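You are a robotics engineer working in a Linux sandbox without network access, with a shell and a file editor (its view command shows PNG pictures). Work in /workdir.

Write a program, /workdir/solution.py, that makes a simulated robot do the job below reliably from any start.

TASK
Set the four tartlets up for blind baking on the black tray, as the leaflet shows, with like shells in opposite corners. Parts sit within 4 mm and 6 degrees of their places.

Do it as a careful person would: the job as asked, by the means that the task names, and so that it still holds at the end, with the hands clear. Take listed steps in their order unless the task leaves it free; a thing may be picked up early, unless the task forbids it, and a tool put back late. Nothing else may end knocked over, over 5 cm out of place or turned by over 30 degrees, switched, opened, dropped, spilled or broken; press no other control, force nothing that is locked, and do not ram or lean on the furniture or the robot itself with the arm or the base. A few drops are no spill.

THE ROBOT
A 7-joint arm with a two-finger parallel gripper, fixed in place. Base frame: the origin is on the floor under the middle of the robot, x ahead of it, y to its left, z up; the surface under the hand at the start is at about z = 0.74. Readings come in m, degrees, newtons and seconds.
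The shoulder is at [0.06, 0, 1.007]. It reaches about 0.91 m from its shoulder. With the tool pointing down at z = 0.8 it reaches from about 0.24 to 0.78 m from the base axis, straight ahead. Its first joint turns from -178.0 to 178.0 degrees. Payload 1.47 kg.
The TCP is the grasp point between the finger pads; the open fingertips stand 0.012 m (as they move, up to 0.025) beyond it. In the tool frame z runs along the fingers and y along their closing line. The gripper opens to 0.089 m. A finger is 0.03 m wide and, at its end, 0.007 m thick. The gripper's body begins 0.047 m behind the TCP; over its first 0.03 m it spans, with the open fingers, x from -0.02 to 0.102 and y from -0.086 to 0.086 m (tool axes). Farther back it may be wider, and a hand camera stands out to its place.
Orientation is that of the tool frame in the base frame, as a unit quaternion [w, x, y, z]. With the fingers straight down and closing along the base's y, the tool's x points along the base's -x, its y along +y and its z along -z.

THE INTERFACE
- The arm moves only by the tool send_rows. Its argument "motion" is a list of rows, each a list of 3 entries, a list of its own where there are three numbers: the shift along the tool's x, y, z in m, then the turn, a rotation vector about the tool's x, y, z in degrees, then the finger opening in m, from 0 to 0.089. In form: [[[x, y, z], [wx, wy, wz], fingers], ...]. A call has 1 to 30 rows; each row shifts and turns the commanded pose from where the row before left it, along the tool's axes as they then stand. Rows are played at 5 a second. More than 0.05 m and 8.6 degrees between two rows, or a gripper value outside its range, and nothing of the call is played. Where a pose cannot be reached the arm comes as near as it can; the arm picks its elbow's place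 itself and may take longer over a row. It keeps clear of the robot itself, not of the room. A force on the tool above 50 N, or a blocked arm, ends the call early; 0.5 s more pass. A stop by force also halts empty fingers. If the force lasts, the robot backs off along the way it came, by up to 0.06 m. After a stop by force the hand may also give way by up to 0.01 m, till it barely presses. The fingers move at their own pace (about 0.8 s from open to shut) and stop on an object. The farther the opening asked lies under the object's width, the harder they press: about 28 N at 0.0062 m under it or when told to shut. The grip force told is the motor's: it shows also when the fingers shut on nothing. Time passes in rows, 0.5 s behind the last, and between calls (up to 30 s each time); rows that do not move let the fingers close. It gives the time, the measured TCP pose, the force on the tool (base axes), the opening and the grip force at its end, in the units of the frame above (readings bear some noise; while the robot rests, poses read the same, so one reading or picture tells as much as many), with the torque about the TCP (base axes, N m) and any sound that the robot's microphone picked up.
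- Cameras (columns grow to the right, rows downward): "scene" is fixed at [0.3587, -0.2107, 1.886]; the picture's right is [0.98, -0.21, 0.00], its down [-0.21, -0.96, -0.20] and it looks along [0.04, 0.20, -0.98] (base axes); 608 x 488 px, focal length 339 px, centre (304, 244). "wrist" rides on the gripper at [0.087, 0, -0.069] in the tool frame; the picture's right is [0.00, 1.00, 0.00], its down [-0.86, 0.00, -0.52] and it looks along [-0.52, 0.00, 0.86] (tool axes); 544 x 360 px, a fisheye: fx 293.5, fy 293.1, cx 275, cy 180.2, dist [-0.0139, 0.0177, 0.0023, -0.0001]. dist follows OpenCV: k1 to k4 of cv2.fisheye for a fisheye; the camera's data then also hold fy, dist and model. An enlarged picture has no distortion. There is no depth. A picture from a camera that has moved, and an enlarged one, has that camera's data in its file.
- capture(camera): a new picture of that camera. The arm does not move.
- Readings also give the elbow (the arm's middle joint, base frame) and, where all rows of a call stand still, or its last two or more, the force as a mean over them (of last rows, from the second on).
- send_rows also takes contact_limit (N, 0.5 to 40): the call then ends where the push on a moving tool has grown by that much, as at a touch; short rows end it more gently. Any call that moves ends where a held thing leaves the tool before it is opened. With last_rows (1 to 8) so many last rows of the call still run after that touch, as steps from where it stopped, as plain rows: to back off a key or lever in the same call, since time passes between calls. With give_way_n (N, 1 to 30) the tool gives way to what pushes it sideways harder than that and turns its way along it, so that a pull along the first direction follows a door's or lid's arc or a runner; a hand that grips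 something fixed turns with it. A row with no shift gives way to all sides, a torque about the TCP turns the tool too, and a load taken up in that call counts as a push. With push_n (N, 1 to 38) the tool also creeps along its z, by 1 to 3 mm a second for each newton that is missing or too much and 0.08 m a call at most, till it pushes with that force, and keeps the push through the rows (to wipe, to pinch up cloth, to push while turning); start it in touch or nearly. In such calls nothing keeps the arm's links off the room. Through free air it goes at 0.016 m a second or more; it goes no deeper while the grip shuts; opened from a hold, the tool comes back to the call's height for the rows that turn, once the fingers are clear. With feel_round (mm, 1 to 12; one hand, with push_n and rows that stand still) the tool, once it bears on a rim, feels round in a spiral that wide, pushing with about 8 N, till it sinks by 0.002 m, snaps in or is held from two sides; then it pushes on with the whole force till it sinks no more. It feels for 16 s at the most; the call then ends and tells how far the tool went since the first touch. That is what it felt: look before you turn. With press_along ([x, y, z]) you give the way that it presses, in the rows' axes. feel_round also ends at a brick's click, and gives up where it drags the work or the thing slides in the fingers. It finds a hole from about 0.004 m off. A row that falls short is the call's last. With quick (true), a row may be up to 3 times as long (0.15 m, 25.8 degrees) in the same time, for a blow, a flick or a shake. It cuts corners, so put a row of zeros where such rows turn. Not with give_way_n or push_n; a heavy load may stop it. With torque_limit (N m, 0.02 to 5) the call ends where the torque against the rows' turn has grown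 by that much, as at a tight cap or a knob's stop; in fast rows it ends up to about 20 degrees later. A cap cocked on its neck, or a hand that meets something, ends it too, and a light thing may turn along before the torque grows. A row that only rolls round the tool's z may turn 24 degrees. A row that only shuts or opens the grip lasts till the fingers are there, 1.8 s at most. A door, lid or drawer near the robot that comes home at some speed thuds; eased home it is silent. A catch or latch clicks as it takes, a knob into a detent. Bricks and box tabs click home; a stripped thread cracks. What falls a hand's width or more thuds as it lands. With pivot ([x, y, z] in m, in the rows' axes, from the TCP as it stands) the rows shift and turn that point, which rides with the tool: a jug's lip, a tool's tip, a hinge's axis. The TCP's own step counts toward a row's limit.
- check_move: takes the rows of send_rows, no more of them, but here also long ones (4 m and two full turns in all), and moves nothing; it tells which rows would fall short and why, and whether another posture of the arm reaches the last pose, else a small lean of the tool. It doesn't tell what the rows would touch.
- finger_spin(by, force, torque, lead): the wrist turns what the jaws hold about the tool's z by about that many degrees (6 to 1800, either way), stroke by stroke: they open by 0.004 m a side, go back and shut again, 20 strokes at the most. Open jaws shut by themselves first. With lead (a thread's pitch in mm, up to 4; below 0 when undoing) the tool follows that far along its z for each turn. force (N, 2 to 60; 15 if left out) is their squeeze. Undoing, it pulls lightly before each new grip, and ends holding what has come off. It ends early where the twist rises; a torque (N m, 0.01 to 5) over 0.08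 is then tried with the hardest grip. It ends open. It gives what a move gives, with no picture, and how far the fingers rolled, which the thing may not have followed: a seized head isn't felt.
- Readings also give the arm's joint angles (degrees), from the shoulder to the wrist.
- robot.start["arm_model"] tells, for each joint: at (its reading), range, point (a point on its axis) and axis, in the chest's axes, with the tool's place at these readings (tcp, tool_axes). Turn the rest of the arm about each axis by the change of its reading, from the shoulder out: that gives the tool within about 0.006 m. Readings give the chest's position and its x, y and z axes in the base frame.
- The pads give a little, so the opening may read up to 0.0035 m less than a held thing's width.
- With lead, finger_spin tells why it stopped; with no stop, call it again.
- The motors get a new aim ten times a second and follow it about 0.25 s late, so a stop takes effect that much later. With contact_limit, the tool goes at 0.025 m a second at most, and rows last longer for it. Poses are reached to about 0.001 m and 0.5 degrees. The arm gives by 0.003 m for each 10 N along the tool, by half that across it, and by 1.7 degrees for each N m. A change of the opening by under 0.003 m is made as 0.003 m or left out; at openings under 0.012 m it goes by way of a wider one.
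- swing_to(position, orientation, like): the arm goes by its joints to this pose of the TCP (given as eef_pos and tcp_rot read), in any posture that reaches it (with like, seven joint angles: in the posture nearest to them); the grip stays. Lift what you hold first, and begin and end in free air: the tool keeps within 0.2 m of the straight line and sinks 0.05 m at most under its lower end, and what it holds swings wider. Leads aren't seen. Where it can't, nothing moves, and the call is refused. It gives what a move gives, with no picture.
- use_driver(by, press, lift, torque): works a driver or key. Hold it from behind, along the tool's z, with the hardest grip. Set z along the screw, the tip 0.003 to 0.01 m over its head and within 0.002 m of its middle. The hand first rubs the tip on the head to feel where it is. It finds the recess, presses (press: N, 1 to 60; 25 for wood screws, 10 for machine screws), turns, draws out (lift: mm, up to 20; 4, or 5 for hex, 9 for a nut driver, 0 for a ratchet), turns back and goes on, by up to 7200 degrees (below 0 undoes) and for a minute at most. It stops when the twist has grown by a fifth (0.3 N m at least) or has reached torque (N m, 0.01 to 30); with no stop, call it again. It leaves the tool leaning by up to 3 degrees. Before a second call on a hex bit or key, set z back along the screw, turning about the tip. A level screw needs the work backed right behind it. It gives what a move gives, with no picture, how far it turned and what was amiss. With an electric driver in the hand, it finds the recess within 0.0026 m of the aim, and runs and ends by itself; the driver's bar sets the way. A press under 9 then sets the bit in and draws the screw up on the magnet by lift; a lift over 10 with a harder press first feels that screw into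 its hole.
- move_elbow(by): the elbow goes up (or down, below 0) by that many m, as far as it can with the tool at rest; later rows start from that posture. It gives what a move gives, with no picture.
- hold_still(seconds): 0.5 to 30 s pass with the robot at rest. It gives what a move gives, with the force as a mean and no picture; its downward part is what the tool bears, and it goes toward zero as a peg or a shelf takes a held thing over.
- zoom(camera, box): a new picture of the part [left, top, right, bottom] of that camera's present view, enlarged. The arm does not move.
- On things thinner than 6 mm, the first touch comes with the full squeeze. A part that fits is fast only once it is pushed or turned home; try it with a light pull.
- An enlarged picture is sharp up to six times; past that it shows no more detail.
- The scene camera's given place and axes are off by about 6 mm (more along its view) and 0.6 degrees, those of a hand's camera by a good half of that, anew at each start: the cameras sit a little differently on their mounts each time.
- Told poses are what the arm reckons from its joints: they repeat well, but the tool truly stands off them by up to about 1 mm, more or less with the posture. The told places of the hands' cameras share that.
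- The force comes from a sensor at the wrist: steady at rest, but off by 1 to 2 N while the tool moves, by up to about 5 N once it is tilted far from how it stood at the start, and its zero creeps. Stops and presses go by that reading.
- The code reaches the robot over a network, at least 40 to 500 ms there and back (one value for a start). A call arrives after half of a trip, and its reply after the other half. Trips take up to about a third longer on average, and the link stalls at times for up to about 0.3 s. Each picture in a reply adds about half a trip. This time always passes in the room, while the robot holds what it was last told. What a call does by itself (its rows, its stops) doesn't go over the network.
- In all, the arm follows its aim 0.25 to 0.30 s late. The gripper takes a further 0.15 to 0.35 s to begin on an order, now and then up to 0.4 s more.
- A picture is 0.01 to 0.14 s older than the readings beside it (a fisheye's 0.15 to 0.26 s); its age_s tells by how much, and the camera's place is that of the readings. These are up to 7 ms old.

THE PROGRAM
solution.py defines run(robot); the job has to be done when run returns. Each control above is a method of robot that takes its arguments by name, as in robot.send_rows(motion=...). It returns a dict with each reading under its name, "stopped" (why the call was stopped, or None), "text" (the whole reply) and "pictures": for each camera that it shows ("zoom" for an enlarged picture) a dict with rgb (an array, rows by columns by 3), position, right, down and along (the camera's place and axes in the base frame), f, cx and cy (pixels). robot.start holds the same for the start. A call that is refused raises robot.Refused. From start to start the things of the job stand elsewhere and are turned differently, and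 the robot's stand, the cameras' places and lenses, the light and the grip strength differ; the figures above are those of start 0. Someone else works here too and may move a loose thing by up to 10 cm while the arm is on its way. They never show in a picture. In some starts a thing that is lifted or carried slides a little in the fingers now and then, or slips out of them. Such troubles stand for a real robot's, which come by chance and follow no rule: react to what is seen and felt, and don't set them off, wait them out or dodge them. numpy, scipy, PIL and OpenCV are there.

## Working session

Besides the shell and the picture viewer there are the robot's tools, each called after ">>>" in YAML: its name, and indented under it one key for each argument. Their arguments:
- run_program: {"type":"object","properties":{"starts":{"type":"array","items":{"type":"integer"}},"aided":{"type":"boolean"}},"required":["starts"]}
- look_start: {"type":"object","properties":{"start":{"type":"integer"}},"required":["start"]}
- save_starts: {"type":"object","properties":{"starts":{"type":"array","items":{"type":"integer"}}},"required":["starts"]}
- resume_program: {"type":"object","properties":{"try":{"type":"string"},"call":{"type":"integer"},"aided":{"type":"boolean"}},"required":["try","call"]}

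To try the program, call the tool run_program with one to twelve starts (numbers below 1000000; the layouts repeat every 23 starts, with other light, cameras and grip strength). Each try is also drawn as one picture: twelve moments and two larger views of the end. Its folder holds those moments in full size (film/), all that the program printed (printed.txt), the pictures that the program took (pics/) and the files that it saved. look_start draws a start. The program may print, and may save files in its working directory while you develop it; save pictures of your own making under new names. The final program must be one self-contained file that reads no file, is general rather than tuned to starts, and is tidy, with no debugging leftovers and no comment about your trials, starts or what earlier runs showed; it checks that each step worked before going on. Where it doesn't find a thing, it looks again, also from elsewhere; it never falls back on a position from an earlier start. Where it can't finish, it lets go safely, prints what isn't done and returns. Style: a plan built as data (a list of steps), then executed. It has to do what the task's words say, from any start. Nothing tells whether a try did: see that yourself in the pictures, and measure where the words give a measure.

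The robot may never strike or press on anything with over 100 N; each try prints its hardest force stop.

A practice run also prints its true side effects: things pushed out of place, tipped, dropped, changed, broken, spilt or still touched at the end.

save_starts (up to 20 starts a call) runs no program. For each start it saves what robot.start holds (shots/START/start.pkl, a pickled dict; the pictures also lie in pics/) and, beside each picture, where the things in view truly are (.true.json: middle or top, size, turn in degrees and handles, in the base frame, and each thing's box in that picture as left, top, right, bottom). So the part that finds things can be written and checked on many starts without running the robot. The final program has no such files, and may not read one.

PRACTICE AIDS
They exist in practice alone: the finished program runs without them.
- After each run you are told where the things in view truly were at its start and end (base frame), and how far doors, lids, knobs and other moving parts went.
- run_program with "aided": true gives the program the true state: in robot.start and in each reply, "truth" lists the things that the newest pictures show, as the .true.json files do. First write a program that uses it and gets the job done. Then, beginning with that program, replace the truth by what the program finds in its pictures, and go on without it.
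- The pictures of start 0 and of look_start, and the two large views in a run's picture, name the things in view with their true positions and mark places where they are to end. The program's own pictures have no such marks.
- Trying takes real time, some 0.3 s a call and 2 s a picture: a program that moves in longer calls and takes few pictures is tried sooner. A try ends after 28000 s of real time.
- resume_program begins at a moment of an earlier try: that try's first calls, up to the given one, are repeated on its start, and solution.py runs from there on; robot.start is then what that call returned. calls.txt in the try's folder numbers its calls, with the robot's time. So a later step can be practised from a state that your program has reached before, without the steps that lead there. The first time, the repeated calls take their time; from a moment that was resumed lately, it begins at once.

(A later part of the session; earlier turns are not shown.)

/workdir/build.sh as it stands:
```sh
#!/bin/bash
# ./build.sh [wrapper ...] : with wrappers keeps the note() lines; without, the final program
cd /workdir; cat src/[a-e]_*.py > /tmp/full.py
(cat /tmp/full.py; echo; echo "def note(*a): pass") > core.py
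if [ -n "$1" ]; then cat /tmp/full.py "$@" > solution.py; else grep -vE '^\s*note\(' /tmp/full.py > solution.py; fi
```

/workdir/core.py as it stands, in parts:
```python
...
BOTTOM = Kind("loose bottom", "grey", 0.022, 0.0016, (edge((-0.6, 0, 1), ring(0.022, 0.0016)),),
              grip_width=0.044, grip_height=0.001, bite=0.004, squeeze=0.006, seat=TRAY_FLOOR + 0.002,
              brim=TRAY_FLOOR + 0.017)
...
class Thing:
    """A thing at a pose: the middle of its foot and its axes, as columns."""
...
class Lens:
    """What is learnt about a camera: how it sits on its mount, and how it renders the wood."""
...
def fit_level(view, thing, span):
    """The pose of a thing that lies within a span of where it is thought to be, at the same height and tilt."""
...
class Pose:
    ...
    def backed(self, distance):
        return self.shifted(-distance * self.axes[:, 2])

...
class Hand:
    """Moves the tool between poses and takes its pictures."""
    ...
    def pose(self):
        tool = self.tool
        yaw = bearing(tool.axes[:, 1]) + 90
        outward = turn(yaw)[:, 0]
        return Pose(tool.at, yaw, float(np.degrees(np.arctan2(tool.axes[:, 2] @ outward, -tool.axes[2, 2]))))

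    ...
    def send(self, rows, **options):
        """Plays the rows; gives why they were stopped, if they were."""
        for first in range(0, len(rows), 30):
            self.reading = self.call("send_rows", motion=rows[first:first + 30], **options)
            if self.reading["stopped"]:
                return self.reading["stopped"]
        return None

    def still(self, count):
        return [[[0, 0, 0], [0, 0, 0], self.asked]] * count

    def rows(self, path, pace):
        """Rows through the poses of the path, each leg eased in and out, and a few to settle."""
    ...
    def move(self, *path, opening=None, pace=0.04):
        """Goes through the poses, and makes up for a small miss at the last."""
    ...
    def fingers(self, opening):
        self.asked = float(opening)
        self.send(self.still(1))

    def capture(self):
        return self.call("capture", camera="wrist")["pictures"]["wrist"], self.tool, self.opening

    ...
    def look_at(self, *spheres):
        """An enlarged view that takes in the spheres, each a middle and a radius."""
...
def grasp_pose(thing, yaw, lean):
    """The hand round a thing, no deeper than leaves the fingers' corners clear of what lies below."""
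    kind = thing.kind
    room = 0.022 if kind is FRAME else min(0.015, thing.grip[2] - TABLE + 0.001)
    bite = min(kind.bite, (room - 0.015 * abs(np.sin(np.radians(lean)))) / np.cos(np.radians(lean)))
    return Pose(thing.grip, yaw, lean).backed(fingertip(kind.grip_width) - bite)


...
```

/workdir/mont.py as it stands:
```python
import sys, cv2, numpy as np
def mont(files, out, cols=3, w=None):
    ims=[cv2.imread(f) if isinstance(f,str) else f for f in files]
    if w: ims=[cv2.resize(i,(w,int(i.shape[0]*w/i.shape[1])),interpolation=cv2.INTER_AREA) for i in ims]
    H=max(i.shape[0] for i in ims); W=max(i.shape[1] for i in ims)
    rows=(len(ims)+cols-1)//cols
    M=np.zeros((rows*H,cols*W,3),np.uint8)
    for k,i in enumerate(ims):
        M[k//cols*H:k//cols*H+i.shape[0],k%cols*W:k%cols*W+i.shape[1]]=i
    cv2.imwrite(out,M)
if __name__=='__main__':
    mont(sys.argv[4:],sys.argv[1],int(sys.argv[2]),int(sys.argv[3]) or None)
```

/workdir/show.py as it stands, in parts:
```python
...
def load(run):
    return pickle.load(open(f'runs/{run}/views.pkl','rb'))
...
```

```bash
cd /workdir && cat src/e_job.py
```

```text
# -------------------------------------------------------------------------------------- the job

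TRAVEL_HEIGHT = 0.06        # of the fingertips, or of what they hold, over the table
STANDOFF = 0.014            # of the fingertips over a thing while it is looked at
UPRIGHT_REACH, MOST_LEAN_TO_PLACE = 0.71, 10
GOOD_FIT = 0.55
ATTEMPTS = 8
SURVEYS = (     # headings, reach, height over the shoulder and lean of the hand
    ((-45, -10, 25, 60, 95), 0.5, 0.113, 35),
    ((110, 76, 42, 8, -26, -60), 0.44, 0.15, 40),
    ((-52, -17, 18, 53, 88, 120), 0.5, 0.07, 28))
CALIBRATION_VIEWS = (   # twist, height and side step of the hand over a loose bottom
    (0, 0.15, 0.08), (-85, 0.15, 0), (-85, 0.05, 0), (0, 0.05, 0), (85, 0.05, 0), (85, 0.15, 0))


class Job:
    """Carries the plan out, step by step, and mends what goes wrong."""

    def __init__(self, robot):
        self.hand, self.scene = Hand(robot), None
        self.held = None        # the thing in the fingers, in the tool's axes
        self.refuge = None      # a free spot for the held thing, and the hand's yaw there

    # -- getting to know the table

    def prepare(self):
        for survey in SURVEYS:
            try:
                views = self.survey(*survey)
                self.scene = Scene(views)
                self.calibrate()
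                self.scene = Scene(views)
                return
            except Trouble as trouble:
                print(f"looking again: {trouble}")
                note("TROUBLE", trouble)
        raise Trouble("the table could not be made out")

    def survey(self, headings, reach, height, lean):
        hand, shots = self.hand, []
        if hand.tool.at[2] < TABLE + 0.15:
            hand.move(hand.pose.shifted(UP * 0.12))
        for heading in headings:
            hand.swing(Pose(SHOULDER + turn(heading) @ [reach, 0, height], heading, lean))
            shots.append(hand.capture())
        hand.lens = Lens([picture for picture, _, _ in shots])
        return [View(picture, hand.lens, tool, opening) for picture, tool, opening in shots]

    def calibrate(self):
        """Finds how the camera sits on its mount, from a loose bottom seen from several sides."""
        hand = self.hand
        discs = [thing for thing in self.scene.loose if thing.kind is BOTTOM and thing.at[2] > TABLE]
        if not discs:
            raise Trouble("no loose bottom is to be seen on the rail")
        disc = min(discs, key=lambda thing: abs(apart(thing.at, SHOULDER) - 0.45))
        heading, marks, sightings = bearing(disc.at - SHOULDER), ring(BOTTOM.radius, BOTTOM.height, count=12)[0], []
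        hand.swing(Pose(SHOULDER + turn(heading) @ [0.45, 0, -0.05], heading))
        for twist, height, aside in CALIBRATION_VIEWS:
            pose = Pose(disc.at + UP * height, heading + twist)
            hand.move(pose.shifted(aside * pose.axes[:, 1]), opening=WIDE)
            view = hand.look_at((disc.at, 0.045))
            rough = Chart([view], disc.at, 0.05, 0.001, RAIL_HEIGHT).find(BOTTOM, 0.4)
            if not rough:
                raise Trouble("the loose bottom is not where it was seen")
            found, _ = refine(view, fit_level(view, rough[0].lifted_to(RAIL_HEIGHT), 0.006)[0], ROUND_MOVES)
            sightings.append((view, view.pixels(found.point(marks))))

        def misfit(values):
            """In mm at the disc; a mount far off its told place counts against it."""
            hand.lens.mount, foot = values[:6], np.array([*values[6:], disc.at[2]])
            errors = [(view.pixels(foot + marks) - pixels).ravel() * np.linalg.norm(foot - view.eye) / view.picture["f"]
                      for view, pixels in sightings]
            return np.r_[np.concatenate(errors) / 0.001, values[:3] / 0.004, values[3:6] / 0.007]
        errors = misfit(least_squares(misfit, np.r_[np.zeros(6), disc.at[:2]], x_scale=1e-3).x)
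        note("calibrated", hand.lens.mount * 1000, np.sqrt(np.mean(errors[:-6] ** 2)))
        if np.sqrt(np.mean(errors[:-6] ** 2)) > 0.8:
            raise Trouble("the views of the loose bottom do not agree")

    def look_from_above(self, point, height, yaw=None):
        """A wide view straight down on a point, or as nearly so as the hand has room for."""
        heading, reach = bearing(point - SHOULDER), max(apart(point, SHOULDER), 0.38)
        eyes = [SHOULDER + turn(heading) @ [reach - less, 0, TABLE + height - SHOULDER[2]]
                for less in np.arange(0, 0.4, 0.04)]
        yaws = [heading] if yaw is None else [yaw, heading + wrap(yaw - heading) / 2, heading]
        self.travel(self.scene.best_view(self.hand.looking_down(eye, yaw) for eye in eyes for yaw in yaws), WIDE)
        return self.hand.look()

    def charts(self, near):
        """Maps of the table: first round a point, then part by part, the nearest part first."""
        points = [SHOULDER + turn(heading) @ [reach, 0, 0] for heading in range(-50, 111, 32) for reach in (0.45, 0.68)]
        for point in [near] + sorted(points, key=lambda point: apart(point, near)):
            view = self.look_from_above(point, 0.3)
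            yield Chart([view], view.eye, 0.36, 0.0025)

    def search(self, kind):
        """Looks for the missing things of a kind. Spots where a grasp has failed are believed last."""
        scene, doubtful = self.scene, []
        for chart in self.charts(self.hand.tool.at):
            sightings = chart.find(kind, 0.45)
            note("sighted", kind.name, *[thing.at[:2] for thing in sightings])
            doubtful += [thing for thing in sightings if scene.failures_at(thing)]
            scene.adopt(thing for thing in sightings if thing not in doubtful)
            if not scene.missing(kind):
                return
        scene.adopt(doubtful)

    def measure_tray(self, yaw=None):
        """Measures the tray from above, and looks for it if it has been moved."""
        scene = self.scene
        tray, quality = fit_level(self.look_from_above(scene.tray.at, 0.19, yaw), scene.tray, 0.008)
        charts = self.charts(scene.tray.at)
        while quality < GOOD_FIT:
            chart = next(charts, None)
            if chart is None:
                raise Trouble("the tray is not to be found")
            for rough in chart.find(FRAME if scene.placed else TRAY, 0.4):
                rough = Thing(TRAY, rough.at, turn(scene.tray.yaw + wrap(rough.yaw - scene.tray.yaw, 180)))
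                tray, quality = fit_level(self.look_from_above(rough.at, 0.19, yaw), rough, 0.008)
        scene.move_tray(tray)

    # -- moving about

    @property
    def carried(self):
        """The held thing, where it is now."""
        return self.hand.tool.absolute(self.held)

    def carrying(self, foot, yaw):
        """The pose of the hand that has the held thing upright with its foot at a point."""
        axis = self.held.axes[:, 2]
        pose = Pose(foot, yaw, float(np.degrees(np.arctan2(axis[0], -axis[2]))))
        return pose.shifted(-pose.axes @ self.held.at)

    def travel(self, goal, opening=None):
        """Rises over everything on the table, goes across, round the leaflet and the stand, and comes down."""
        start, leaflet = self.hand.pose, obstacle_points(self.scene.leaflet)
        height = TABLE + TRAVEL_HEIGHT + (start.at[2] - self.carried.at[2] if self.held else 0.025)
        first, last = (pose.shifted(UP * max(height - pose.at[2], 0)) for pose in (start, goal))

        def drawn_in(pose, reach):
            way = (pose.at - SHOULDER) * [1, 1, 0]
            return pose.shifted(way * min(reach / np.linalg.norm(way) - 1, 0))

        def gap(route):
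            poses = [a.towards(b, share) for a, b in zip(route, route[1:]) for share in np.linspace(0, 1, 12)]
            return min(min(pose.clearance(leaflet, WIDE) for pose in poses), 0.035)
        detours = [[first, drawn_in(first, reach), drawn_in(last, reach), last] for reach in (0.62, 0.54, 0.46)]
        path = [start, *max([[first, last]] + detours, key=gap), goal]
        path = [b for a, b in zip(path, path[1:]) if np.linalg.norm(a.at - b.at) > 0.001 or b is goal]
        self.hand.move(*path, opening=opening, pace=0.03 if self.held else 0.04)

    # -- picking up and putting down

    def examine(self, thing):
        """The exact pose of a thing that the hand stands over."""
        view = self.hand.look() if thing.kind is FRAME else self.hand.look_at((thing.at + UP * 0.01, 0.05))
        heights = self.scene.supports(thing)
        found, quality = best_fit(fit_level(view, thing.lifted_to(height), 0.008) for height in heights)
        if quality < GOOD_FIT or self.scene.on_tray(thing):
            found, quality = fit_free(view, thing, 0.008, {*heights, 0.005})
        note("examined", found.at, found.tilt, quality)
        if quality < GOOD_FIT:
            raise Trouble(f"the {thing.kind.name} is not where it was seen")
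        if thing.kind.fluted:
            found.axes = found.axes @ turn(flute_yaw(view, found) - found.yaw)
        return found

    def pick(self, thing, grasp):
        """Takes a loose thing, and gives where it lay."""
        hand, scene, kind = self.hand, self.scene, thing.kind
        over = kind.height - kind.grip_height + kind.bite
        scene.loose.remove(thing)
        scene.failed_grasps.append(grasp)
        self.travel(grasp.backed(over + STANDOFF + (0.03 if kind is FRAME else 0)),
                    WIDE if kind in (FRAME, WEIGHT) else approach_opening(kind) + 0.006)
        found = self.examine(thing)
        grasp = grasp_pose(found, grasp.yaw + (found.yaw - thing.yaw if kind is FRAME else 0), grasp.lean)
        hand.move(grasp.backed(over + STANDOFF), opening=approach_opening(kind), pace=0.02)
        if hand.feel(grasp) and hand.tool.at[2] > grasp.at[2] + 0.002:
            raise Trouble(f"the fingers met something on the way to the {kind.name}")
        hand.fingers(kind.grip_width - kind.squeeze)
        if not hand.gripping or abs(hand.opening - kind.grip_width) > 0.005:
            raise Trouble(f"the fingers did not close on the {kind.name}")
        scene.failed_grasps.pop()
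        self.held = hand.tool.relative(found)
        return found

    def lower(self, goal, force):
        """Lowers the held thing until it touches; gives how far over the goal that was."""
        self.hand.feel(goal, force, 0.0017)
        if not self.hand.gripping:
            raise Trouble(f"the {self.held.kind.name} has left the fingers")
        note("touch", (self.hand.tool.at - goal.at) * 1000)
        return self.hand.tool.at[2] - goal.at[2]

    def let_go(self):
        kind, self.held = self.held.kind, None
        self.hand.fingers(kind.grip_width + 0.007)

    def put_aside(self):
        """Puts the held thing down at its refuge."""
        hand, (spot, yaw) = self.hand, self.refuge
        self.travel(self.carrying(spot.at + UP * 0.02, yaw))
        self.lower(self.carrying(spot.at + UP * 0.0015, yaw), 3)
        self.scene.loose.append(replace(spot, axes=turn(self.carried.yaw)))
        self.let_go()
        hand.move(hand.pose.backed(0.04))

    def restage(self, thing, spot):
        """Moves a thing to a spot on the table from where it can be taken well."""
        grasp, yaw = self.scene.choose_grasp(thing, spot)
        self.refuge = spot, yaw
        self.pick(thing, grasp)
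        self.put_aside()
        return self.scene.loose[-1]

    def fetch(self, step):
        """Picks up a thing for a step, and gives the yaw of the hand to set it down with."""
        scene, kind = self.scene, step.kind
        things = [thing for thing in scene.loose if thing.kind is kind]
        if not things:
            raise Trouble(f"no {kind.name} is to be found")
        thing = min(things, key=lambda thing: (not scene.on_tray(thing), apart(thing.at, SHOULDER)))
        if scene.on_tray(thing):
            came_from = self.refuge and self.refuge[0].kind is kind
            thing = self.restage(thing, self.refuge[0] if came_from else scene.free_spot(thing))
        grasp, yaw = scene.choose_grasp(thing, scene.place_of(step))
        if kind is FRAME:
            self.measure_tray(yaw)
            grasp, yaw = scene.choose_grasp(thing, scene.place_of(step))
        elif grasp.lean > MOST_LEAN_TO_PLACE and apart(thing.at, SHOULDER) > UPRIGHT_REACH:
            thing = self.restage(thing, scene.free_spot(thing))
            grasp, yaw = scene.choose_grasp(thing, scene.place_of(step))
        self.refuge = self.pick(thing, grasp), self.hand.pose.yaw
        return yaw

    # -- setting things in their places

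    def set_frame(self, step, yaw):
        """Lowers the frame into the tray. Caught on the rim, it slopes down to the side where there is room."""
        hand, place = self.hand, self.scene.place_of(step)
        self.travel(self.carrying(place.at + UP * 0.036, yaw))
        aside, guesses = np.zeros(3), [place.axes @ [*corner, 0] for corner in CORNERS]
        for _ in range(7):
            view = hand.look()
            frame, quality = fit_free(view, self.carried, 0.004, self.carried.at[2] - TABLE - np.array([0, 0.005]))
            if quality < 0.4:
                raise Trouble("the frame cannot be made out in the fingers")
            self.held = hand.tool.relative(frame)
            goal = self.carrying(place.at + aside, hand.pose.yaw + wrap(place.yaw - frame.yaw, 180))
            hand.move(goal.shifted(UP * 0.02), pace=0.02)
            if self.lower(goal.shifted(UP * -0.001), 4) < 0.0025:
                break
            frame, _ = fit_free(hand.look(), self.carried, 0.004, PERCHES)
            note("perch", frame.at, frame.tilt, frame.axes[:2, 2])
            if is_seated(frame):
                break
            if frame.tilt > 1.2:
                aside = aside + 0.002 * frame.axes[:, 2] * [1, 1, 0] / np.hypot(*frame.axes[:2, 2])
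            else:
                guesses.append(guesses.pop(0))
                aside = 0.002 * guesses[0]
            hand.move(hand.pose.shifted(UP * 0.025), pace=0.02)
        else:
            raise Trouble("the frame does not go into the tray")
        self.let_go()
        hand.move(hand.pose.shifted(UP * 0.04))
        self.check_frame(step, yaw)

    def check_frame(self, step, yaw=None):
        scene, place = self.scene, self.scene.place_of(step)
        view = self.look_from_above(place.at, 0.19, yaw)
        frame, quality = fit_free(view, place, 0.006, PERCHES)
        note("check", step, frame.at - place.at, frame.tilt, quality)
        if quality < GOOD_FIT or not is_seated(frame):
            raise Trouble("the frame does not lie flat in the tray")
        frame, _ = fit_level(view, replace(frame, axes=turn(frame.yaw)).lifted_to(FRAME.seat), 0.002)
        scene.tray = Thing(TRAY, frame.at, frame.axes).lifted_to(0.0)
        scene.placed[step] = frame

    def sight_socket(self, view, step):
        """The step's place as a view shows it."""
        place, socket = self.scene.place_of(step), self.scene.vessel(step)
        seen, quality = fit_level(view, socket, 0.005)
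        if quality < 0.45:
            raise Trouble(f"the {socket.kind.name} is not where it was seen")
        return replace(place, at=place.at + seen.at - socket.at)

    def set_round(self, step, yaw):
        """Lowers a round thing into its socket, and lets go before the fingers land on anything."""
        hand, kind, place = self.hand, step.kind, self.scene.place_of(step)
        if kind.fluted:
            yaw += wrap(place.yaw - self.carried.yaw - yaw + hand.pose.yaw, 360 / FLUTES)
        viewing = self.carrying(place.lifted_to(TRAVEL_HEIGHT).at - 0.03 * turn(yaw)[:, 0], yaw)
        self.travel(viewing)
        place = self.sight_socket(hand.look_at((self.carried.grip, 0.04), (place.at + UP * 0.01, 0.045)), step)
        goal, above = self.carrying(place.at, yaw), self.carrying(place.lifted_to(0.036).at, yaw)
        lean = np.radians(goal.lean)
        lowest = goal.at[2] - fingertip(kind.grip_width) * np.cos(lean) - 0.015 * abs(np.sin(lean))
        goal = goal.shifted(UP * max(0.001, TABLE + kind.brim + 0.002 - lowest))
        hand.move(above.shifted(UP * 0.01), above, pace=0.02)
        if self.lower(goal, 3) > 0.008:
            raise Trouble(f"the {kind.name} met something above its place")
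        self.let_go()
        hand.move(hand.pose.shifted(UP * 0.035), viewing.shifted(0.01 * turn(yaw)[:, 0]), pace=0.03)
        self.check_round(step, hand.look_at((place.at + UP * 0.01, 0.045)), place)

    def check_round(self, step, view, place):
        thing, quality = fit_level(view, place, 0.004)
        note("check", step, (thing.at - place.at) * 1000, quality)
        if quality < 0.5 or apart(thing.at, place.at) > 0.003:
            raise Trouble(f"the {step.kind.name} does not sit in its place")
        self.scene.placed[step] = thing

    def recognise(self, kind):
        """Counts a loose thing as placed where a second look shows it sitting in a place that waits for it."""
        scene = self.scene
        for step, thing in product(PLAN, list(scene.loose)):
            if step.kind is thing.kind is kind and step not in scene.placed:
                place = scene.place_of(step)
                if apart(thing.at, place.at) < 0.012:
                    try:
                        if kind is FRAME:
                            self.check_frame(step)
                        else:
                            self.look_from_above(place.at, 0.19)
                            view = self.hand.look_at((place.at + UP * 0.01, 0.045))
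                            self.check_round(step, view, place)
                        scene.loose.remove(thing)
                    except Trouble as trouble:
                        print(f"{step}: {trouble}")

    # -- the steps

    def free_hand(self):
        """Leaves the hand empty and clear above the things."""
        hand = self.hand
        if self.held and hand.gripping:
            self.put_aside()
        self.held = None
        if hand.gripping:
            hand.fingers(min(hand.opening + 0.008, WIDE))
        hand.move(hand.pose.shifted(UP * max(TABLE + 0.09 - hand.tool.at[2], 0.01)))

    def carry_out(self, step):
        scene = self.scene
        for attempt in range(ATTEMPTS):
            try:
                if attempt:
                    self.free_hand()
                if scene.missing(step.kind):
                    self.search(step.kind)
                if attempt and scene.placed:
                    self.measure_tray()
                self.recognise(step.kind)
                if step not in scene.placed:
                    yaw = self.fetch(step)
                    (self.set_frame if step.kind is FRAME else self.set_round)(step, yaw)
                return
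            except Trouble as trouble:
                print(f"{step}: {trouble}")
                note("TROUBLE", trouble)
        raise Trouble(f"{step} failed {ATTEMPTS} times")

    def withdraw(self):
        self.free_hand()
        heading = bearing(self.hand.tool.at - SHOULDER)
        self.travel(Pose(SHOULDER + turn(heading) @ [0.42, 0, -0.03], heading), WIDE)


PERCHES = (TRAY_FLOOR, TRAY_FLOOR + 0.0035, TRAY_FLOOR + 0.007)


def is_seated(frame):
    return frame.tilt < 1.3 and frame.at[2] < TABLE + TRAY_FLOOR + 0.0022


def run(robot):
    job = Job(robot)
    try:
        job.prepare()
        for step in PLAN:
            note("STEP", step)
            job.carry_out(step)
    except Trouble as trouble:
        print(f"stopping: {trouble}")
    if job.scene:
        try:
            job.withdraw()
        except Trouble as trouble:
            print(f"the hand could not withdraw: {trouble}")
    undone = [str(step) for step in PLAN if not job.scene or step not in job.scene.placed]
    print("not done: " + "; ".join(undone) if undone else "the four tartlets are set up")
```

```bash
cd /workdir && cat src/b_sight.py
```

```text
# ------------------------------------------------------------------------------------- pictures

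WOOD_OVER_GREY = np.array([0.18, 0.30])     # log(R/G) and log(G/B) of the table less those of grey
CHROMA_AXES = np.array([[0.18, 0.30], [0.30, -0.18]]) / (WOOD_OVER_GREY @ WOOD_OVER_GREY)


def log_colours(rgb, blur):
    logs = np.log(cv2.GaussianBlur(rgb.astype(np.float32), (0, 0), blur) + 4)
    return np.dstack([logs[..., 0] - logs[..., 1], logs[..., 1] - logs[..., 2], logs[..., 1]])


def sample(image, pixels):
    return cv2.remap(image, pixels[..., 0].astype(np.float32), pixels[..., 1].astype(np.float32),
                     cv2.INTER_LINEAR, borderMode=cv2.BORDER_REPLICATE)


def camera_axes(picture):
    return np.array([picture["right"], picture["down"], picture["along"]], float).T


class Lens:
    """What is learnt about a camera: how it sits on its mount, and how it renders the wood."""

    def __init__(self, pictures):
        self.mount = np.zeros(6)
        colours = np.vstack([log_colours(p["rgb"], 1.5)[::3, ::3].reshape(-1, 3) for p in pictures])
        chroma = colours[colours[:, 2] > 3.8, :2]
        self.wood = WOOD_OVER_GREY
        for width in (0.16, 0.12, 0.08, 0.06):
            self.wood = np.median(chroma[np.linalg.norm(chroma - self.wood, axis=1) < width], axis=0)


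class View:
    """A picture as warmth (grey 0, wood 1), redness (wood 0) and brightness (log, wood 0)."""

    def __init__(self, picture, lens, tool=None, opening=None):
        self.picture, self.lens, self.tool, self.opening = picture, lens, tool, opening
        self.told_axes = camera_axes(picture)
        self.height, self.width = picture["rgb"].shape[:2]
        colours = log_colours(picture["rgb"], 1.0)
        chroma = (colours[..., :2] - self.lens.wood) @ CHROMA_AXES.T + [1, 0]
        wood = (abs(chroma[..., 0] - 1) < 0.2) & (abs(chroma[..., 1]) < 0.06)
        level = np.median(colours[wood, 2]) if wood.mean() > 0.03 else np.percentile(colours[..., 2], 70)
        self.tones = np.dstack([chroma, colours[..., 2] - level]).astype(np.float32)

    @property
    def eye(self):
        return self.picture["position"] + self.told_axes @ self.lens.mount[:3]

    @property
    def axes(self):
        return self.told_axes @ Rotation.from_rotvec(self.lens.mount[3:]).as_matrix()

    def pixels(self, points):
        picture, rays = self.picture, (points - self.eye) @ self.axes
        if picture.get("model") == "fisheye":
            across = np.maximum(np.hypot(rays[..., 0], rays[..., 1]), 1e-9)
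            angle = np.arctan2(across, rays[..., 2])
            scale = angle * np.polyval([*picture["dist"][::-1], 1], np.minimum(angle, 1.3) ** 2) / across
        else:
            scale = 1 / np.maximum(rays[..., 2], 1e-6)
        focal = [picture["f"], picture.get("fy", picture["f"])]
        return rays[..., :2] * scale[..., None] * focal + [picture["cx"] - 0.5, picture["cy"] - 0.5]

    def shows(self, points, margin=0.002):
        """Which points lie in the picture and are not hidden by the hand."""
        pixels = self.pixels(points)
        shown = np.all((pixels > 3) & (pixels < [self.width - 4, self.height - 4]), axis=-1)
        if self.tool is None:
            return shown
        eye = (self.eye - self.tool.at) @ self.tool.axes
        rays = (points - self.eye) @ self.tool.axes
        for x in (0.016, 0.008, 0.0, -0.008, -0.016):
            share = (x - eye[0]) / np.minimum(rays[..., 0], -1e-6)
            aside = abs(eye[1] + share * rays[..., 1]) - self.opening / 2
            back = fingertip(self.opening) - (eye[2] + share * rays[..., 2])
            finger = (back > -margin) & (aside > -margin) & (aside < 0.008 + margin + 0.45 * back)
            shown &= ~((share < 1.05) & (finger | (back > 0.045)))
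        return shown


def ramp(values, zero, one):
    return np.clip((values - zero) / (one - zero), 0, 1)


COLOURS = {
    "wood": lambda w, r, b: ramp(abs(w - 1), 0.35, 0.2) * ramp(abs(r), 0.14, 0.07),
    "gold": lambda w, r, b: ramp(w, 1.2, 1.5) * ramp(r, 0.2, 0.1),
    "cream": lambda w, r, b: ramp(r, -0.05, -0.11) * ramp(abs(w - 0.9), 0.5, 0.35) * ramp(b, -0.9, -0.6),
    "brown": lambda w, r, b: ramp(r, 0.2, 0.35) * ramp(w, 0.1, 0.35) * ramp(b, -0.5, -0.8),
    "blue": lambda w, r, b: ramp(w, -0.25, -0.6) * ramp(r, 0.05, 0.15),
    "grey": lambda w, r, b: ramp(abs(w), 0.55, 0.35) * ramp(b, -0.55, -0.35),
    "not grey": lambda w, r, b: 1 - COLOURS["grey"](w, r, b),
    "black": lambda w, r, b: ramp(abs(w), 0.65, 0.4) * ramp(b, -0.3, -0.5),
    "white": lambda w, r, b: ramp(abs(w), 0.55, 0.35) * ramp(b, -0.1, 0.15),
    "rail": lambda w, r, b: ramp(abs(w - 1), 0.25, 0.45) + ramp(r, 0.08, 0.16) * ramp(abs(w - 1), 0.45, 0.25),
}


class Chart:
    """A map of the table from above, merged from views; the steepest view of a spot counts most."""

    def __init__(self, views, centre, reach, cell, height=0.012):
        steps = np.arange(-reach, reach, cell)
        x, y = np.meshgrid(centre[0] + steps, centre[1] + steps)
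        self.cell, self.points = cell, np.dstack([x, y, np.full_like(x, TABLE + height)])
        total, weights = 0.0, 0.0
        for view in views:
            rays = view.eye - self.points
            weight = view.shows(self.points, 0.004) * (rays[..., 2] / np.linalg.norm(rays, axis=2)) ** 24
            total = total + weight[..., None] * sample(view.tones, view.pixels(self.points))
            weights = weights + weight
        self.seen = (weights > 1e-8).astype(np.float32)
        self.tones = total / np.maximum(weights, 1e-12)[..., None]
        self.masks = {}

    def mask(self, colour):
        if colour not in self.masks:
            self.masks[colour] = (COLOURS[colour](*self.tones.transpose(2, 0, 1)) * self.seen).astype(np.float32)
        return self.masks[colour]

    def share(self, colour, region, reach, yaw=0.0, least_seen=0.7):
        """For each cell, the share of the region round it that has the colour, as far as it is seen."""
        steps = np.arange(-int(reach / self.cell), int(reach / self.cell) + 1) * self.cell
        kernel = region(*(np.dstack(np.meshgrid(steps, steps)) @ turn(yaw)[:2, :2]).transpose(2, 0, 1))
        kernel = kernel.astype(np.float32) / kernel.sum()
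        hits, seen = (cv2.filter2D(image, -1, kernel, borderType=cv2.BORDER_CONSTANT)
                      for image in (self.mask(colour), self.seen))
        return hits / np.maximum(seen, least_seen)

    def find(self, kind, least=0.5):
        """The things of a kind that the map shows, the likeliest first."""
        return self.find_large(kind, least) if kind in PATTERNS else self.find_round(kind, least)

    def find_round(self, kind, least):
        radius = kind.radius
        score = (self.share(kind.colour, band(0.6 * radius if kind is TIN else 0.0, 0.95 * radius), radius)
                 - 1.5 * self.share(kind.colour, band(radius + 0.005, radius + 0.011), radius + 0.011))
        score *= self.share("wood", band(0.0, 0.14), 0.14, least_seen=0.01) > 0.3     # on the table, not beside it
        found = []
        while score.max() > least and len(found) < 12:
            point = self.points[np.unravel_index(score.argmax(), score.shape)]
            found.append(Thing(kind, point).lifted_to(0.0))
            score[np.linalg.norm(self.points - point, axis=2) < 1.8 * radius] = 0
        return found

    def find_large(self, kind, least):
        reach, period, regions = PATTERNS[kind]

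        def at_yaw(yaw):
            score = np.prod([self.share(colour, region, reach, yaw) for colour, region in regions], axis=0)
            cell = np.unravel_index(score.argmax(), score.shape)
            return score[cell], yaw, self.points[cell]
        yaw = max(map(at_yaw, np.arange(0, period, 6.0)), key=lambda hit: hit[0])[1]
        score, yaw, point = max(map(at_yaw, yaw + np.arange(-4, 5.0)), key=lambda hit: hit[0])
        note("pattern", kind.name, point, yaw, float(score))
        return [Thing(kind, point, turn(yaw)).lifted_to(0.0)] if score > least else []


def band(inner, outer):
    return lambda x, y: (np.hypot(x, y) >= inner) & (np.hypot(x, y) <= outer)


def box(size, grown=0.0):
    return lambda x, y: (abs(x) <= size[0] / 2 + grown) & (abs(y) <= size[1] / 2 + grown)


def border(size, inner, outer):
    return lambda x, y: box(size, outer)(x, y) & ~box(size, inner)(x, y)


def in_holes(x, y):
    return np.hypot(abs(x) - HOLE_OFFSET[0], abs(y) - HOLE_OFFSET[1]) < HOLE_RADIUS


PATTERNS = {    # reach, period of yaw, and the regions that must have certain colours
    TRAY: (0.16, 180, (("black", border(TRAY_SIZE, -0.02, 0.0)), ("wood", border(TRAY_SIZE, 0.002, 0.014)))),
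    FRAME: (0.15, 180, (("grey", lambda x, y: box(FRAME_SIZE)(x, y) & ~in_holes(x, y)),
                        ("not grey", lambda x, y: in_holes(x, y) | border(FRAME_SIZE, 0.002, 0.01)(x, y)))),
    RAIL: (0.17, 180, (("rail", box(RAIL_SIZE)),
                       ("wood", lambda x, y: (abs(x) < 0.16) & (abs(y - 0.03) < 0.007)),
                       ("wood", lambda x, y: (abs(x) < 0.16) & (abs(y + 0.03) < 0.007)))),
    LEAFLET: (0.26, 360, (("white", lambda x, y: (abs(y) < 0.21) & (x > 0) & (x < 0.012)),
                          ("wood", lambda x, y: (abs(y) < 0.21) & (x < 0) & (x > -0.02)),
                          ("wood", lambda x, y: (abs(abs(y) - 0.235) < 0.015) & (abs(x) < 0.02)))),
}


# ------------------------------------------------------------------------------ fitting outlines

LEVEL_SHIFTS = np.eye(6)[:2]
LEVEL_MOVES = np.eye(6)[[0, 1, 5]]
ROUND_MOVES = np.eye(6)[:5]
ALL_MOVES = np.eye(6)


class Edges:
    """Edge strength along short lines across the outline of a thing, as a view shows it."""

    STEP = 0.5

    def __init__(self, view, thing, reach):
        points, normals, contrasts = thing.outline(view.eye)
        keep = view.shows(thing.point(points))
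        self.view, self.share_shown = view, keep.mean()
        if keep.sum() < 12:
            raise Trouble(f"the {thing.kind.name} is out of sight")
        self.points, normals = points[keep], normals[keep]
        self.start = view.pixels(thing.point(self.points))
        along = view.pixels(thing.point(self.points + 1e-4 * np.cross(UP, normals))) - self.start
        along /= np.linalg.norm(along, axis=1, keepdims=True)
        self.across = np.c_[along[:, 1], -along[:, 0]]
        outward = view.pixels(thing.point(self.points + 1e-4 * normals)) - self.start
        self.across *= np.sign(np.sum(self.across * outward, axis=1))[:, None]
        self.scale = view.picture["f"] / np.linalg.norm(thing.at - view.eye)
        count = int(max(reach * self.scale, 2.0) / self.STEP)
        self.offsets = np.arange(-count, count + 1) * self.STEP
        lines = self.start[:, None] + self.across[:, None] * self.offsets[:, None]
        gap = max(1.0, 0.0003 * self.scale) * self.across[:, None]
        rise = np.mean([sample(view.tones, lines - gap + side * along[:, None])
                        - sample(view.tones, lines + gap + side * along[:, None]) for side in (-2, 0, 2)], axis=0)
        self.strength = np.sum(rise * contrasts[keep][:, None], axis=2)

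    def shifts(self, thing):
        """How far, in pixels, each point has gone along its line when the thing is at this pose."""
        return np.sum((self.view.pixels(thing.point(self.points)) - self.start) * self.across, axis=1)

    def support(self, shifts):
        """How well edges bear out each row of shifts, from 0 to 1."""
        soft = cv2.GaussianBlur(np.tanh(np.maximum(self.strength, 0) / 0.4), (0, 0),
                                sigmaX=max(0.0004 * self.scale / self.STEP, 1), sigmaY=0.5)
        columns = np.clip(np.rint((shifts - self.offsets[0]) / self.STEP).astype(int), 0, len(self.offsets) - 1)
        return soft[np.arange(len(self.points)), columns].mean(axis=-1)

    def peaks(self):
        """Where the edge lies on each line, and whether there is a clear one."""
        rows, best = np.arange(len(self.points)), self.strength.argmax(axis=1)
        inner = np.clip(best, 1, len(self.offsets) - 2)
        before, peak, after = (self.strength[rows, inner + k] for k in (-1, 0, 1))
        nudge = 0.5 * (before - after) / np.minimum(before - 2 * peak + after, -1e-6)
        return self.offsets[inner] + self.STEP * np.clip(nudge, -1, 1), (best == inner) & (peak > 0.08)


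def align(view, thing, freedoms, spans):
    """The pose, on a grid of the given spans along the freedoms, that the edges bear out best."""
    edges = Edges(view, thing, 0.012)
    slopes = np.array([edges.shifts(thing.moved(1e-4 * freedom)) / 1e-4 for freedom in freedoms])
    count = 25 if len(freedoms) < 3 else 15
    grid = np.array(list(product(*(np.linspace(-span, span, count) for span in spans))))
    return thing.moved(grid[edges.support(grid @ slopes).argmax()] @ freedoms)


def refine(view, thing, freedoms):
    """The pose that fits the nearest edges, and the share of the outline that they confirm."""
    for reach in (0.002, 0.0013, 0.0013):
        edges = Edges(view, thing, reach)
        offsets, clear = edges.peaks()
        slopes = np.array([edges.shifts(thing.moved(1e-4 * freedom)) / 1e-4 for freedom in freedoms]).T
        slack, change = max(0.0005 * edges.scale, 0.7), np.zeros(len(freedoms))
        for _ in range(8):
            weighted = slopes.T * clear / (1 + ((slopes @ change - offsets) / slack) ** 2)
            change = np.linalg.solve(weighted @ slopes + 100 * np.eye(len(freedoms)), weighted @ offsets)
        thing = thing.moved(change @ freedoms)
    return thing, float(np.mean(clear & (abs(slopes @ change - offsets) < 1.6 * slack)))


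def fit_level(view, thing, span):
    """The pose of a thing that lies within a span of where it is thought to be, at the same height and tilt."""
    if thing.kind in PATTERNS:
        freedoms, spans = LEVEL_MOVES, (span, span, 0.05)
    else:
        freedoms, spans = LEVEL_SHIFTS, (span, span)
    return refine(view, align(view, thing, freedoms, spans), freedoms)


def best_fit(fits):
    return max(fits, key=lambda fit: fit[1])


def fit_free(view, thing, span, heights):
    """The pose of a thing that may lie at any of the heights, level or propped up on one side."""
    level = replace(thing, axes=turn(thing.yaw))
    slopes = [np.zeros(3)] + [turn(thing.yaw + angle)[:, 0] * 0.005 / thing.kind.radius for angle in range(0, 360, 45)]
    starts = [level.lifted_to(height).moved(np.r_[0, 0, 0, slope]) for height in heights for slope in slopes]
    fits = sorted((fit_level(view, start, span) for start in starts), key=lambda fit: -fit[1])
    return best_fit(refine(view, near, ALL_MOVES if thing.kind in PATTERNS else ROUND_MOVES) for near, _ in fits[:4])


def flute_yaw(view, thing):
    """The bearing of a trough between the flutes, from how the bright rim waves in and out."""
    kind, per_flute = thing.kind, 12
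    points = thing.at + np.array([ring(kind.radius + step, kind.height, count=per_flute * FLUTES)[0]
                                  for step in np.arange(-0.003, 0.001, 0.0002)])
    light = sample(view.tones, view.pixels(points))[..., 2]
    even = uniform_filter1d(light, per_flute, axis=1, mode="wrap")
    dent = np.sum((light - even) * np.gradient(even, axis=0), axis=0) * view.shows(points).all(axis=0)
    return float(np.degrees(np.angle(dent @ np.exp(2j * np.pi * np.arange(len(dent)) / per_flute)))) / FLUTES
```

```bash
cd /workdir && cat exp3.py exp4.py; ls runs; cat show.py tr.py; cat runs/017*/trace.txt | tail -40
```

```text
def _exp(robot):
    shot = robot.capture(camera='wrist'); robot.start = dict(robot.hold_still(seconds=0.5), pictures=shot['pictures'])
    hand = Hand(robot); hand.asked = .051
    hand.lens = Lens.__new__(Lens); hand.lens.wood, hand.lens.mount = np.array([0.1786046028137207, 0.28161001205444336]), np.array([0.000834283577149297, 5.924518155837261e-05, -0.002672994678229192, 0.00028730222672236156, -0.0011012556239434106, 0.0028732130935603044])
    place = Thing(BOTTOM, np.array([0.5842, -0.1162, .746])); home = hand.pose
    true = lambda: min((x for x in robot.truth if 'loose' in x['name']), key=lambda x: apart(x['centre'], place.at))
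    for force, lean, down in ((4, 12, .002), (6, -12, .004), (8, 16, .004)):
        disc, q = fit_free(hand.look_at((place.at + UP * .01, .045)), place, .005, (.006, .010))
        print('seen', disc.at, disc.tilt, q, true()['centre'], true()['tilt'])
        if disc.tilt < 5: break
        downhill = disc.axes[:, 2] * [1, 1, 0] / np.hypot(*disc.axes[:2, 2])
        yaw = bearing(place.at - SHOULDER); yaw += wrap(bearing(downhill) + 90 - yaw, 180)
        goal = Pose(place.at + UP * (BOTTOM.height + .015 * abs(np.sin(np.radians(lean)))) + down * downhill, yaw, lean).backed(fingertip(0.0))
        hand.move(goal.shifted(UP * .05), opening=0.002); hand.move(goal.shifted(UP * .022), pace=.02)
        t = hand.send(hand.rows([goal], .002), contact_limit=force)
        print(force, t, (hand.tool.at - goal.at) * 1000, true()['tilt'], hand.reading['ft_force'])
        print(hand.send(hand.rows([goal.shifted(UP * .03)], .02)))
        hand.move(goal.shifted(UP * .05)); hand.move(home, opening=.051)
    print(true())
_run = _exp

def _exp(robot):
    job = Job(robot); job.prepare(); hand, sc = job.hand, job.scene
    disc = min((t for t in sc.loose if t.kind is BOTTOM), key=lambda t: apart(t.at, SHOULDER))
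    spot = sc.free_spot(Thing(BOTTOM, np.array([.45, .0, TABLE]))); res = {}
    V = dict(A=(.006, [.051], 0), B=(.006, [.085], 0), C=(.002, [.051], 0), D=(.006, [.0425, .051], 0), E=(.006, [.046], 0), F=(.02, [.07], 0))
    for n in range(48):
        name = list(V)[n % len(V)]; squeeze, opens, _ = V[name]
        object.__setattr__(BOTTOM, 'squeeze', squeeze)
        yaw = bearing(spot.at - SHOULDER); grasp = grasp_pose(disc, yaw, 0) if n else sc.choose_grasp(disc, spot)[0]
        found = job.pick(disc, grasp)
        if n > 1: res.setdefault(last, []).append(((found.at - at) @ axes)[:2] * 1000)
        if n < 3: print(hand.opening, hand.reading['gripper_force'], hand.reading['ft_force'], job.held.at)
        goal = job.carrying(spot.at + UP * .021, yaw)
        job.travel(goal) if n == 0 else hand.move(goal, pace=.01)
        at, axes, last = job.carried.at, hand.tool.axes, name; job.held = None
        for o in opens: hand.fingers(o)
        disc = replace(spot); sc.loose.append(disc)
    for k, r in res.items(): print(k, np.round(np.array(r).T, 1).tolist())
_run = _exp
002_start0
003_start0
004_start0
005_start2
006_start23
006_start24
006_start25
006_start26
006_start27
006_start28
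006_start29
006_start30
006_start31
006_start32
006_start33
006_start34
007_start1
008_start0
008_start24
008_start26
009_start0
009_start26
009_start52
010_start47
010_start48
010_start50
010_start51
010_start52
010_start53
010_start54
010_start55
010_start56
010_start57
011_start47
011_start51
011_start53
011_start55
012_start50
012_start53
012_start55
013_start50
014_start50
015_start23
016_start23
017_start23
import sys, pickle, cv2, numpy as np
import core as C
from mont import mont
def load(run):
    return pickle.load(open(f'runs/{run}/views.pkl','rb'))
def view_of(e):
    p = dict(e['picture']); p['rgb'] = cv2.imdecode(p['rgb'], 1)
    lens = C.Lens.__new__(C.Lens); lens.wood = e['wood']; lens.mount = e['mount'].copy()
    tool = e['tool'] and C.Thing(None, *e['tool'])
    return C.View(p, lens, tool, e['opening'])
def draw(e, fits=True, scale=1, extra=()):
    v = view_of(e); img = np.ascontiguousarray(v.picture['rgb'][..., ::-1])
    img = cv2.resize(img, None, fx=scale, fy=scale, interpolation=cv2.INTER_CUBIC)
    things = [C.Thing(getattr(C, f[0]), f[1], f[2]) for f in e['fits']] if fits else []
    for t, col in zip(things + list(extra), [(0,0,255),(0,255,0),(255,0,0),(255,0,255),(0,255,255)]*9):
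        pts = t.point(t.outline(v.eye)[0])
        for (x, y), s in zip((v.pixels(pts) + .5) * scale, v.shows(pts)):
            if s: cv2.circle(img, (int(x), int(y)), 1, col, -1)
    return img
if __name__ == '__main__':
    run, cols, w = sys.argv[1], int(sys.argv[2]), int(sys.argv[3]); L = load(run); files = []
    for a in sys.argv[4:]:
        n = int(a.rstrip('n')); img = draw(L[n], not a.endswith('n'), 2 if w > 600 else 1)
        cv2.imwrite(f'/tmp/v{a}.png', img); files.append(f'/tmp/v{a}.png')
    mont(files, '/tmp/m.png', cols, w)
import sys, pickle
L=pickle.load(open(f'runs/{sys.argv[1]}/views.pkl','rb')); keys=sys.argv[2].split(',')
for n in map(int,sys.argv[3:]):
    t=L[n]['truth']; t=t['things'] if isinstance(t,dict) and 'things' in t else t
    print(n, L[n]['call'], [(x['name'][-12:],x['centre'],x['yaw'],x['tilt'],x['foot_top_z']) for x in t if any(k in x['name'] for k in keys)])
25 zoom
   # view 8
   # fit 8 loose bottom 2 [ 0.4571 -0.1927  0.754 ] yaw 0.0 tilt 0.0 q 0.63
   # fit 8 loose bottom 5 [ 0.4544 -0.1905  0.7492] yaw 0.0 tilt 1.4 q 1.00
26 move send_rows 18  t50.0 p[0.4575, -0.1931, 0.8041] F[-0.1, 0.1, 0.0] T[-0.02, -0.01, 0.0] o0.0889 g0.1 q[-33, 10, 7, 134, -2, 35, -83]  
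27 zoom
   # view 9
   # fit 9 loose bottom 2 [ 0.4542 -0.1936  0.754 ] yaw 0.0 tilt 0.0 q 0.57
   # fit 9 loose bottom 5 [ 0.4529 -0.1977  0.7487] yaw -0.0 tilt 0.9 q 1.00
28 move send_rows 7  t52.4 p[0.4576, -0.193, 0.9047] F[0.1, 0.1, -0.1] T[0.0, 0.02, 0.0] o0.0889 g0.1 q[-33, 0, 7, 128, 0, 52, -85]  
29 zoom
   # view 10
   # fit 10 loose bottom 2 [ 0.4539 -0.196   0.754 ] yaw 0.0 tilt 0.0 q 0.97
   # fit 10 loose bottom 5 [ 0.4529 -0.1975  0.7488] yaw -0.0 tilt 0.3 q 1.00
   # calibrated [ 2.6274 -1.106  -5.8335  2.2039 -3.1348 -1.9571] 0.2254
   # pattern tray [0.6   0.06  0.752] 94.0 0.9213
   # pattern rail [ 0.46  -0.16   0.752] 91.0 0.907
   # pattern leaflet [0.815 0.035 0.752] 6.0 0.8381
   # pattern frame [0.665 0.39  0.752] 20.0 0.8921
   # grasp loose bottom -70.0 0 0.0 2.3333
30 move send_rows 29  t64.7 p[0.4576, -0.0421, 0.7929] F[0.4, -0.1, 0.1] T[0.0, 0.06, 0.01] o0.0619 g0.0 q[-21, 5, 15, 143, -3, 30, 72]  
31 zoom
   # view 11
   # fit 11 loose bottom 2 [ 0.4558 -0.0427  0.754 ] yaw 0.0 tilt 0.0 q 1.00
   # fit 11 loose bottom 2 [ 0.4549 -0.0345  0.74  ] yaw 0.0 tilt 0.0 q 0.33
   # examined [ 0.4558 -0.0427  0.754 ] 0.0 1.0
32 move send_rows 4  t66.5 p[0.4561, -0.0427, 0.7932] F[0.3, 0.1, 0.2] T[-0.01, 0.04, 0.01] o0.056 g0.1 q[-21, 5, 15, 143, -3, 30, 72]  
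33 feel send_rows 10  t69.1 p[0.456, -0.042, 0.7744] F[0.1, 0.3, 0.0] T[-0.05, 0.02, 0.01] o0.056 g0.1 q[-26, 9, 19, 144, -6, 27, 75]  
34 fingers send_rows 1 IN loose bot [ 1  0 19] tilt0 t71.0 p[0.4561, -0.042, 0.7745] F[0.0, 0.2, 0.2] T[-0.03, -0.01, 0.0] o0.0441 g16.7 q[-26, 9, 19, 143, -6, 28, 74]  
35 move send_rows 19 IN loose bot [ 1  1 20] tilt1 t75.6 p[0.6904, -0.1333, 0.7816] F[0.2, -0.1, 0.3] T[0.02, 0.04, 0.01] o0.0441 g16.1 q[-27, 48, 21, 80, -19, 54, 10]  
36 fingers send_rows 1  t76.9 p[0.6905, -0.1334, 0.7817] F[0.1, 0.2, 0.0] T[-0.03, 0.02, 0.01] o0.0508 g0.0 q[-27, 48, 21, 79, -19, 55, 10]  
37 move send_rows 7  t79.0 p[0.6907, -0.1342, 0.781] F[-0.1, 0.0, 0.2] T[0.0, -0.01, 0.0] o0.0619 g0.0 q[-27, 48, 20, 80, -19, 54, 10]  
38 zoom
   # view 12
   # fit 12 loose bottom 2 [ 0.6903 -0.1352  0.74  ] yaw 0.0 tilt 0.0 q 1.00
   # examined [ 0.6903 -0.1352  0.74  ] 0.0 1.0
39 move send_rows 4  t80.7 p[0.6903, -0.1351, 0.7812] F[0.1, 0.2, 0.3] T[-0.02, 0.02, 0.0] o0.056 g0.0 q[-27, 48, 20, 80, -19, 54, 10]  
40 feel send_rows 10  t83.4 p[0.6905, -0.135, 0.7623] F[-0.1, -0.3, 0.4] T[0.03, -0.02, 0.02] o0.056 g0.1 q[-26, 50, 20, 80, -19, 52, 10]  
41 fingers send_rows 1  t84.9 p[0.6915, -0.136, 0.7662] F[-0.6, -0.9, 4.5] T[-0.01, 0.0, 0.0] o0.0381 g0.6 q[-26, 49, 20, 80, -19, 53, 10]  
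42 capture
```

View /workdir/start0/pics/000_scene.png

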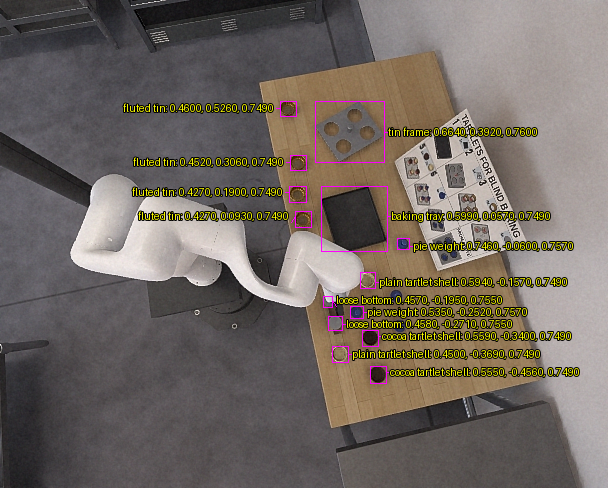

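```bash
cd /workdir
python3 - <<'E'
import pickle
L=pickle.load(open('/workdir/runs/017_start23/views.pkl','rb')); print(repr(L[-1]['wood'].tolist()), L[-1]['mount'].tolist())
open('/workdir/exp5.py','w').write('''
def _exp(robot):
    shot = robot.capture(camera='wrist'); robot.start = dict(robot.hold_still(seconds=0.5), pictures=shot['pictures'])
    hand = Hand(robot); hand.asked = .056
    hand.lens = Lens.__new__(Lens); hand.lens.wood, hand.lens.mount = np.array(%r), np.array(%r)
    disc = Thing(BOTTOM, np.array([0.6903, -0.1352, .74])); yaw = hand.pose.yaw
    for push, first, close in ((3, .048, .040), (8, .048, .040), (15, .048, .040), (25, .048, .040), (8, .048, .0425), (15, .056, .03)):
        hand.move(grasp_pose(disc, yaw, 0).backed(.02), opening=.062, pace=.01)
        disc, q = fit_level(hand.look_at((disc.at, .05)), disc, .008)
        g = grasp_pose(disc, yaw, 0)
        hand.move(g.backed(.006), opening=first, pace=.01)
        hand.send(hand.still(10), push_n=push); a = hand.reading
        hand.asked = close; s = hand.send(hand.still(8), push_n=push); b = hand.reading
        s2 = hand.send(hand.rows([g.backed(.02)], .004)); c = hand.reading
        print(push, np.round(disc.at, 4), round(q, 2), [(r['eef_pos'][2], r['ft_force'][2], r['opening'], r['gripper_force']) for r in (a, b, c)], s, s2)
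        if hand.gripping:
            hand.move(g.backed(.003), pace=.005); hand.fingers(.051)
_run = _exp
''' % (L[-1]['wood'].tolist(), L[-1]['mount'].tolist()))
E
./build.sh dev.py exp5.py
```

```text
[0.24707698822021484, 0.3385777473449707] [0.002627388912954565, -0.0011060169509031937, -0.005833516769460768, 0.002203941965257487, -0.003134796195408633, -0.0019571014636355485]
```

>>> resume_program:
  try: "017_start23"
  call: 39
  aided: true

```text
start 23: the program ran to its end; ended at 153 s after 38 calls; force stops 0; side effects: none; picture: runs/018_start23/film.png
truly, at the start (base frame, m): baking tray middle [0.599, 0.057, 0.749], turned -86.0 degrees; tin frame middle [0.664, 0.392, 0.76], turned -160.0 degrees; fluted tin middle [0.427, 0.19, 0.749], turned -101.0 degrees; fluted tin middle [0.452, 0.306, 0.749], turned -19.0 degrees; fluted tin middle [0.46, 0.526, 0.749], turned -111.0 degrees; fluted tin middle [0.427, 0.093, 0.749], turned -97.0 degrees; loose bottom middle [0.456, -0.043, 0.755], turned -89.0 degrees; loose bottom middle [0.457, -0.119, 0.755], turned -89.0 degrees; loose bottom middle [0.457, -0.195, 0.755], turned -89.0 degrees; loose bottom middle [0.458, -0.271, 0.755], turned -89.0 degrees; plain tartlet shell middle [0.594, -0.157, 0.749], turned -87.0 degrees; cocoa tartlet shell middle [0.559, -0.34, 0.749], turned -88.0 degrees; cocoa tartlet shell middle [0.555, -0.456, 0.749], turned -133.0 degrees; plain tartlet shell middle [0.45, -0.369, 0.749], turned 80.0 degrees; pie weight middle [0.746, -0.06, 0.757], turned -103.0 degrees; pie weight middle [0.535, -0.252, 0.757], turned -86.0 degrees
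truly, at the end (base frame, m): baking tray middle [0.599, 0.057, 0.749], turned -86.0 degrees; tin frame middle [0.664, 0.392, 0.76], turned -160.0 degrees; fluted tin middle [0.427, 0.19, 0.749], turned -101.0 degrees; fluted tin middle [0.452, 0.306, 0.749], turned -19.0 degrees; fluted tin middle [0.46, 0.526, 0.749], turned -111.0 degrees; fluted tin middle [0.427, 0.093, 0.749], turned -97.0 degrees; loose bottom middle [0.676, -0.136, 0.741], turned -26.0 degrees; loose bottom middle [0.457, -0.119, 0.755], turned -89.0 degrees; loose bottom middle [0.457, -0.195, 0.755], turned -89.0 degrees; loose bottom middle [0.458, -0.271, 0.755], turned -89.0 degrees; plain tartlet shell middle [0.594, -0.157, 0.749], turned -87.0 degrees; cocoa tartlet shell middle [0.559, -0.34, 0.749], turned -88.0 degrees; cocoa tartlet shell middle [0.555, -0.456, 0.749], turned -133.0 degrees; plain tartlet shell middle [0.45, -0.369, 0.749], turned 80.0 degrees; pie weight middle [0.746, -0.06, 0.757], turned -103.0 degrees; pie weight middle [0.535, -0.252, 0.757], turned -86.0 degrees
3 [ 0.6905 -0.1351  0.74  ] 1.0 [(0.7637, 2.8, 0.0479, 0.2), (0.7661, 3.2, 0.0385, 0.5), (0.7806, -0.3, 0.0413, 0.0)] None None
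8 [ 0.6901 -0.1349  0.74  ] 1.0 [(0.7635, 8.3, 0.0483, 0.9), (0.7657, 7.8, 0.0392, 2.2), (0.7761, 0.0, 0.0385, 0.1)] None None
15 [ 0.6885 -0.1341  0.74  ] 1.0 [(0.7633, 15.6, 0.0486, 3.3), (0.7655, 4.1, 0.0403, 0.1), (0.7799, 0.0, 0.0403, 0.0)] stopped in row 4: the held thing left the tool; the commanded pose is now the measured one None
25 [ 0.6896 -0.136   0.74  ] 1.0 [(0.7583, 17.4, 0.0522, 7.5), (0.7402, 14.1, 0.0623, 11.2), (0.7655, 1.2, 0.0399, 0.1)] None stopped in row 12: the held thing left the tool; the commanded pose is now the measured one
8 [ 0.6822 -0.1339  0.74  ] 1.0 [(0.7635, 7.4, 0.0476, 0.7), (0.7646, 1.9, 0.0427, 0.1), (0.7814, -0.1, 0.0427, 0.1)] stopped in row 6: the held thing left the tool; the commanded pose is now the measured one None
15 [ 0.6824 -0.1347  0.74  ] 1.0 [(0.7614, 16.4, 0.0577, 4.9), (0.7667, 15.4, 0.0287, 3.4), (0.7701, -0.1, 0.0304, 0.1)] None stopped in row 7: the held thing left the tool; the commanded pose is now the measured one
```

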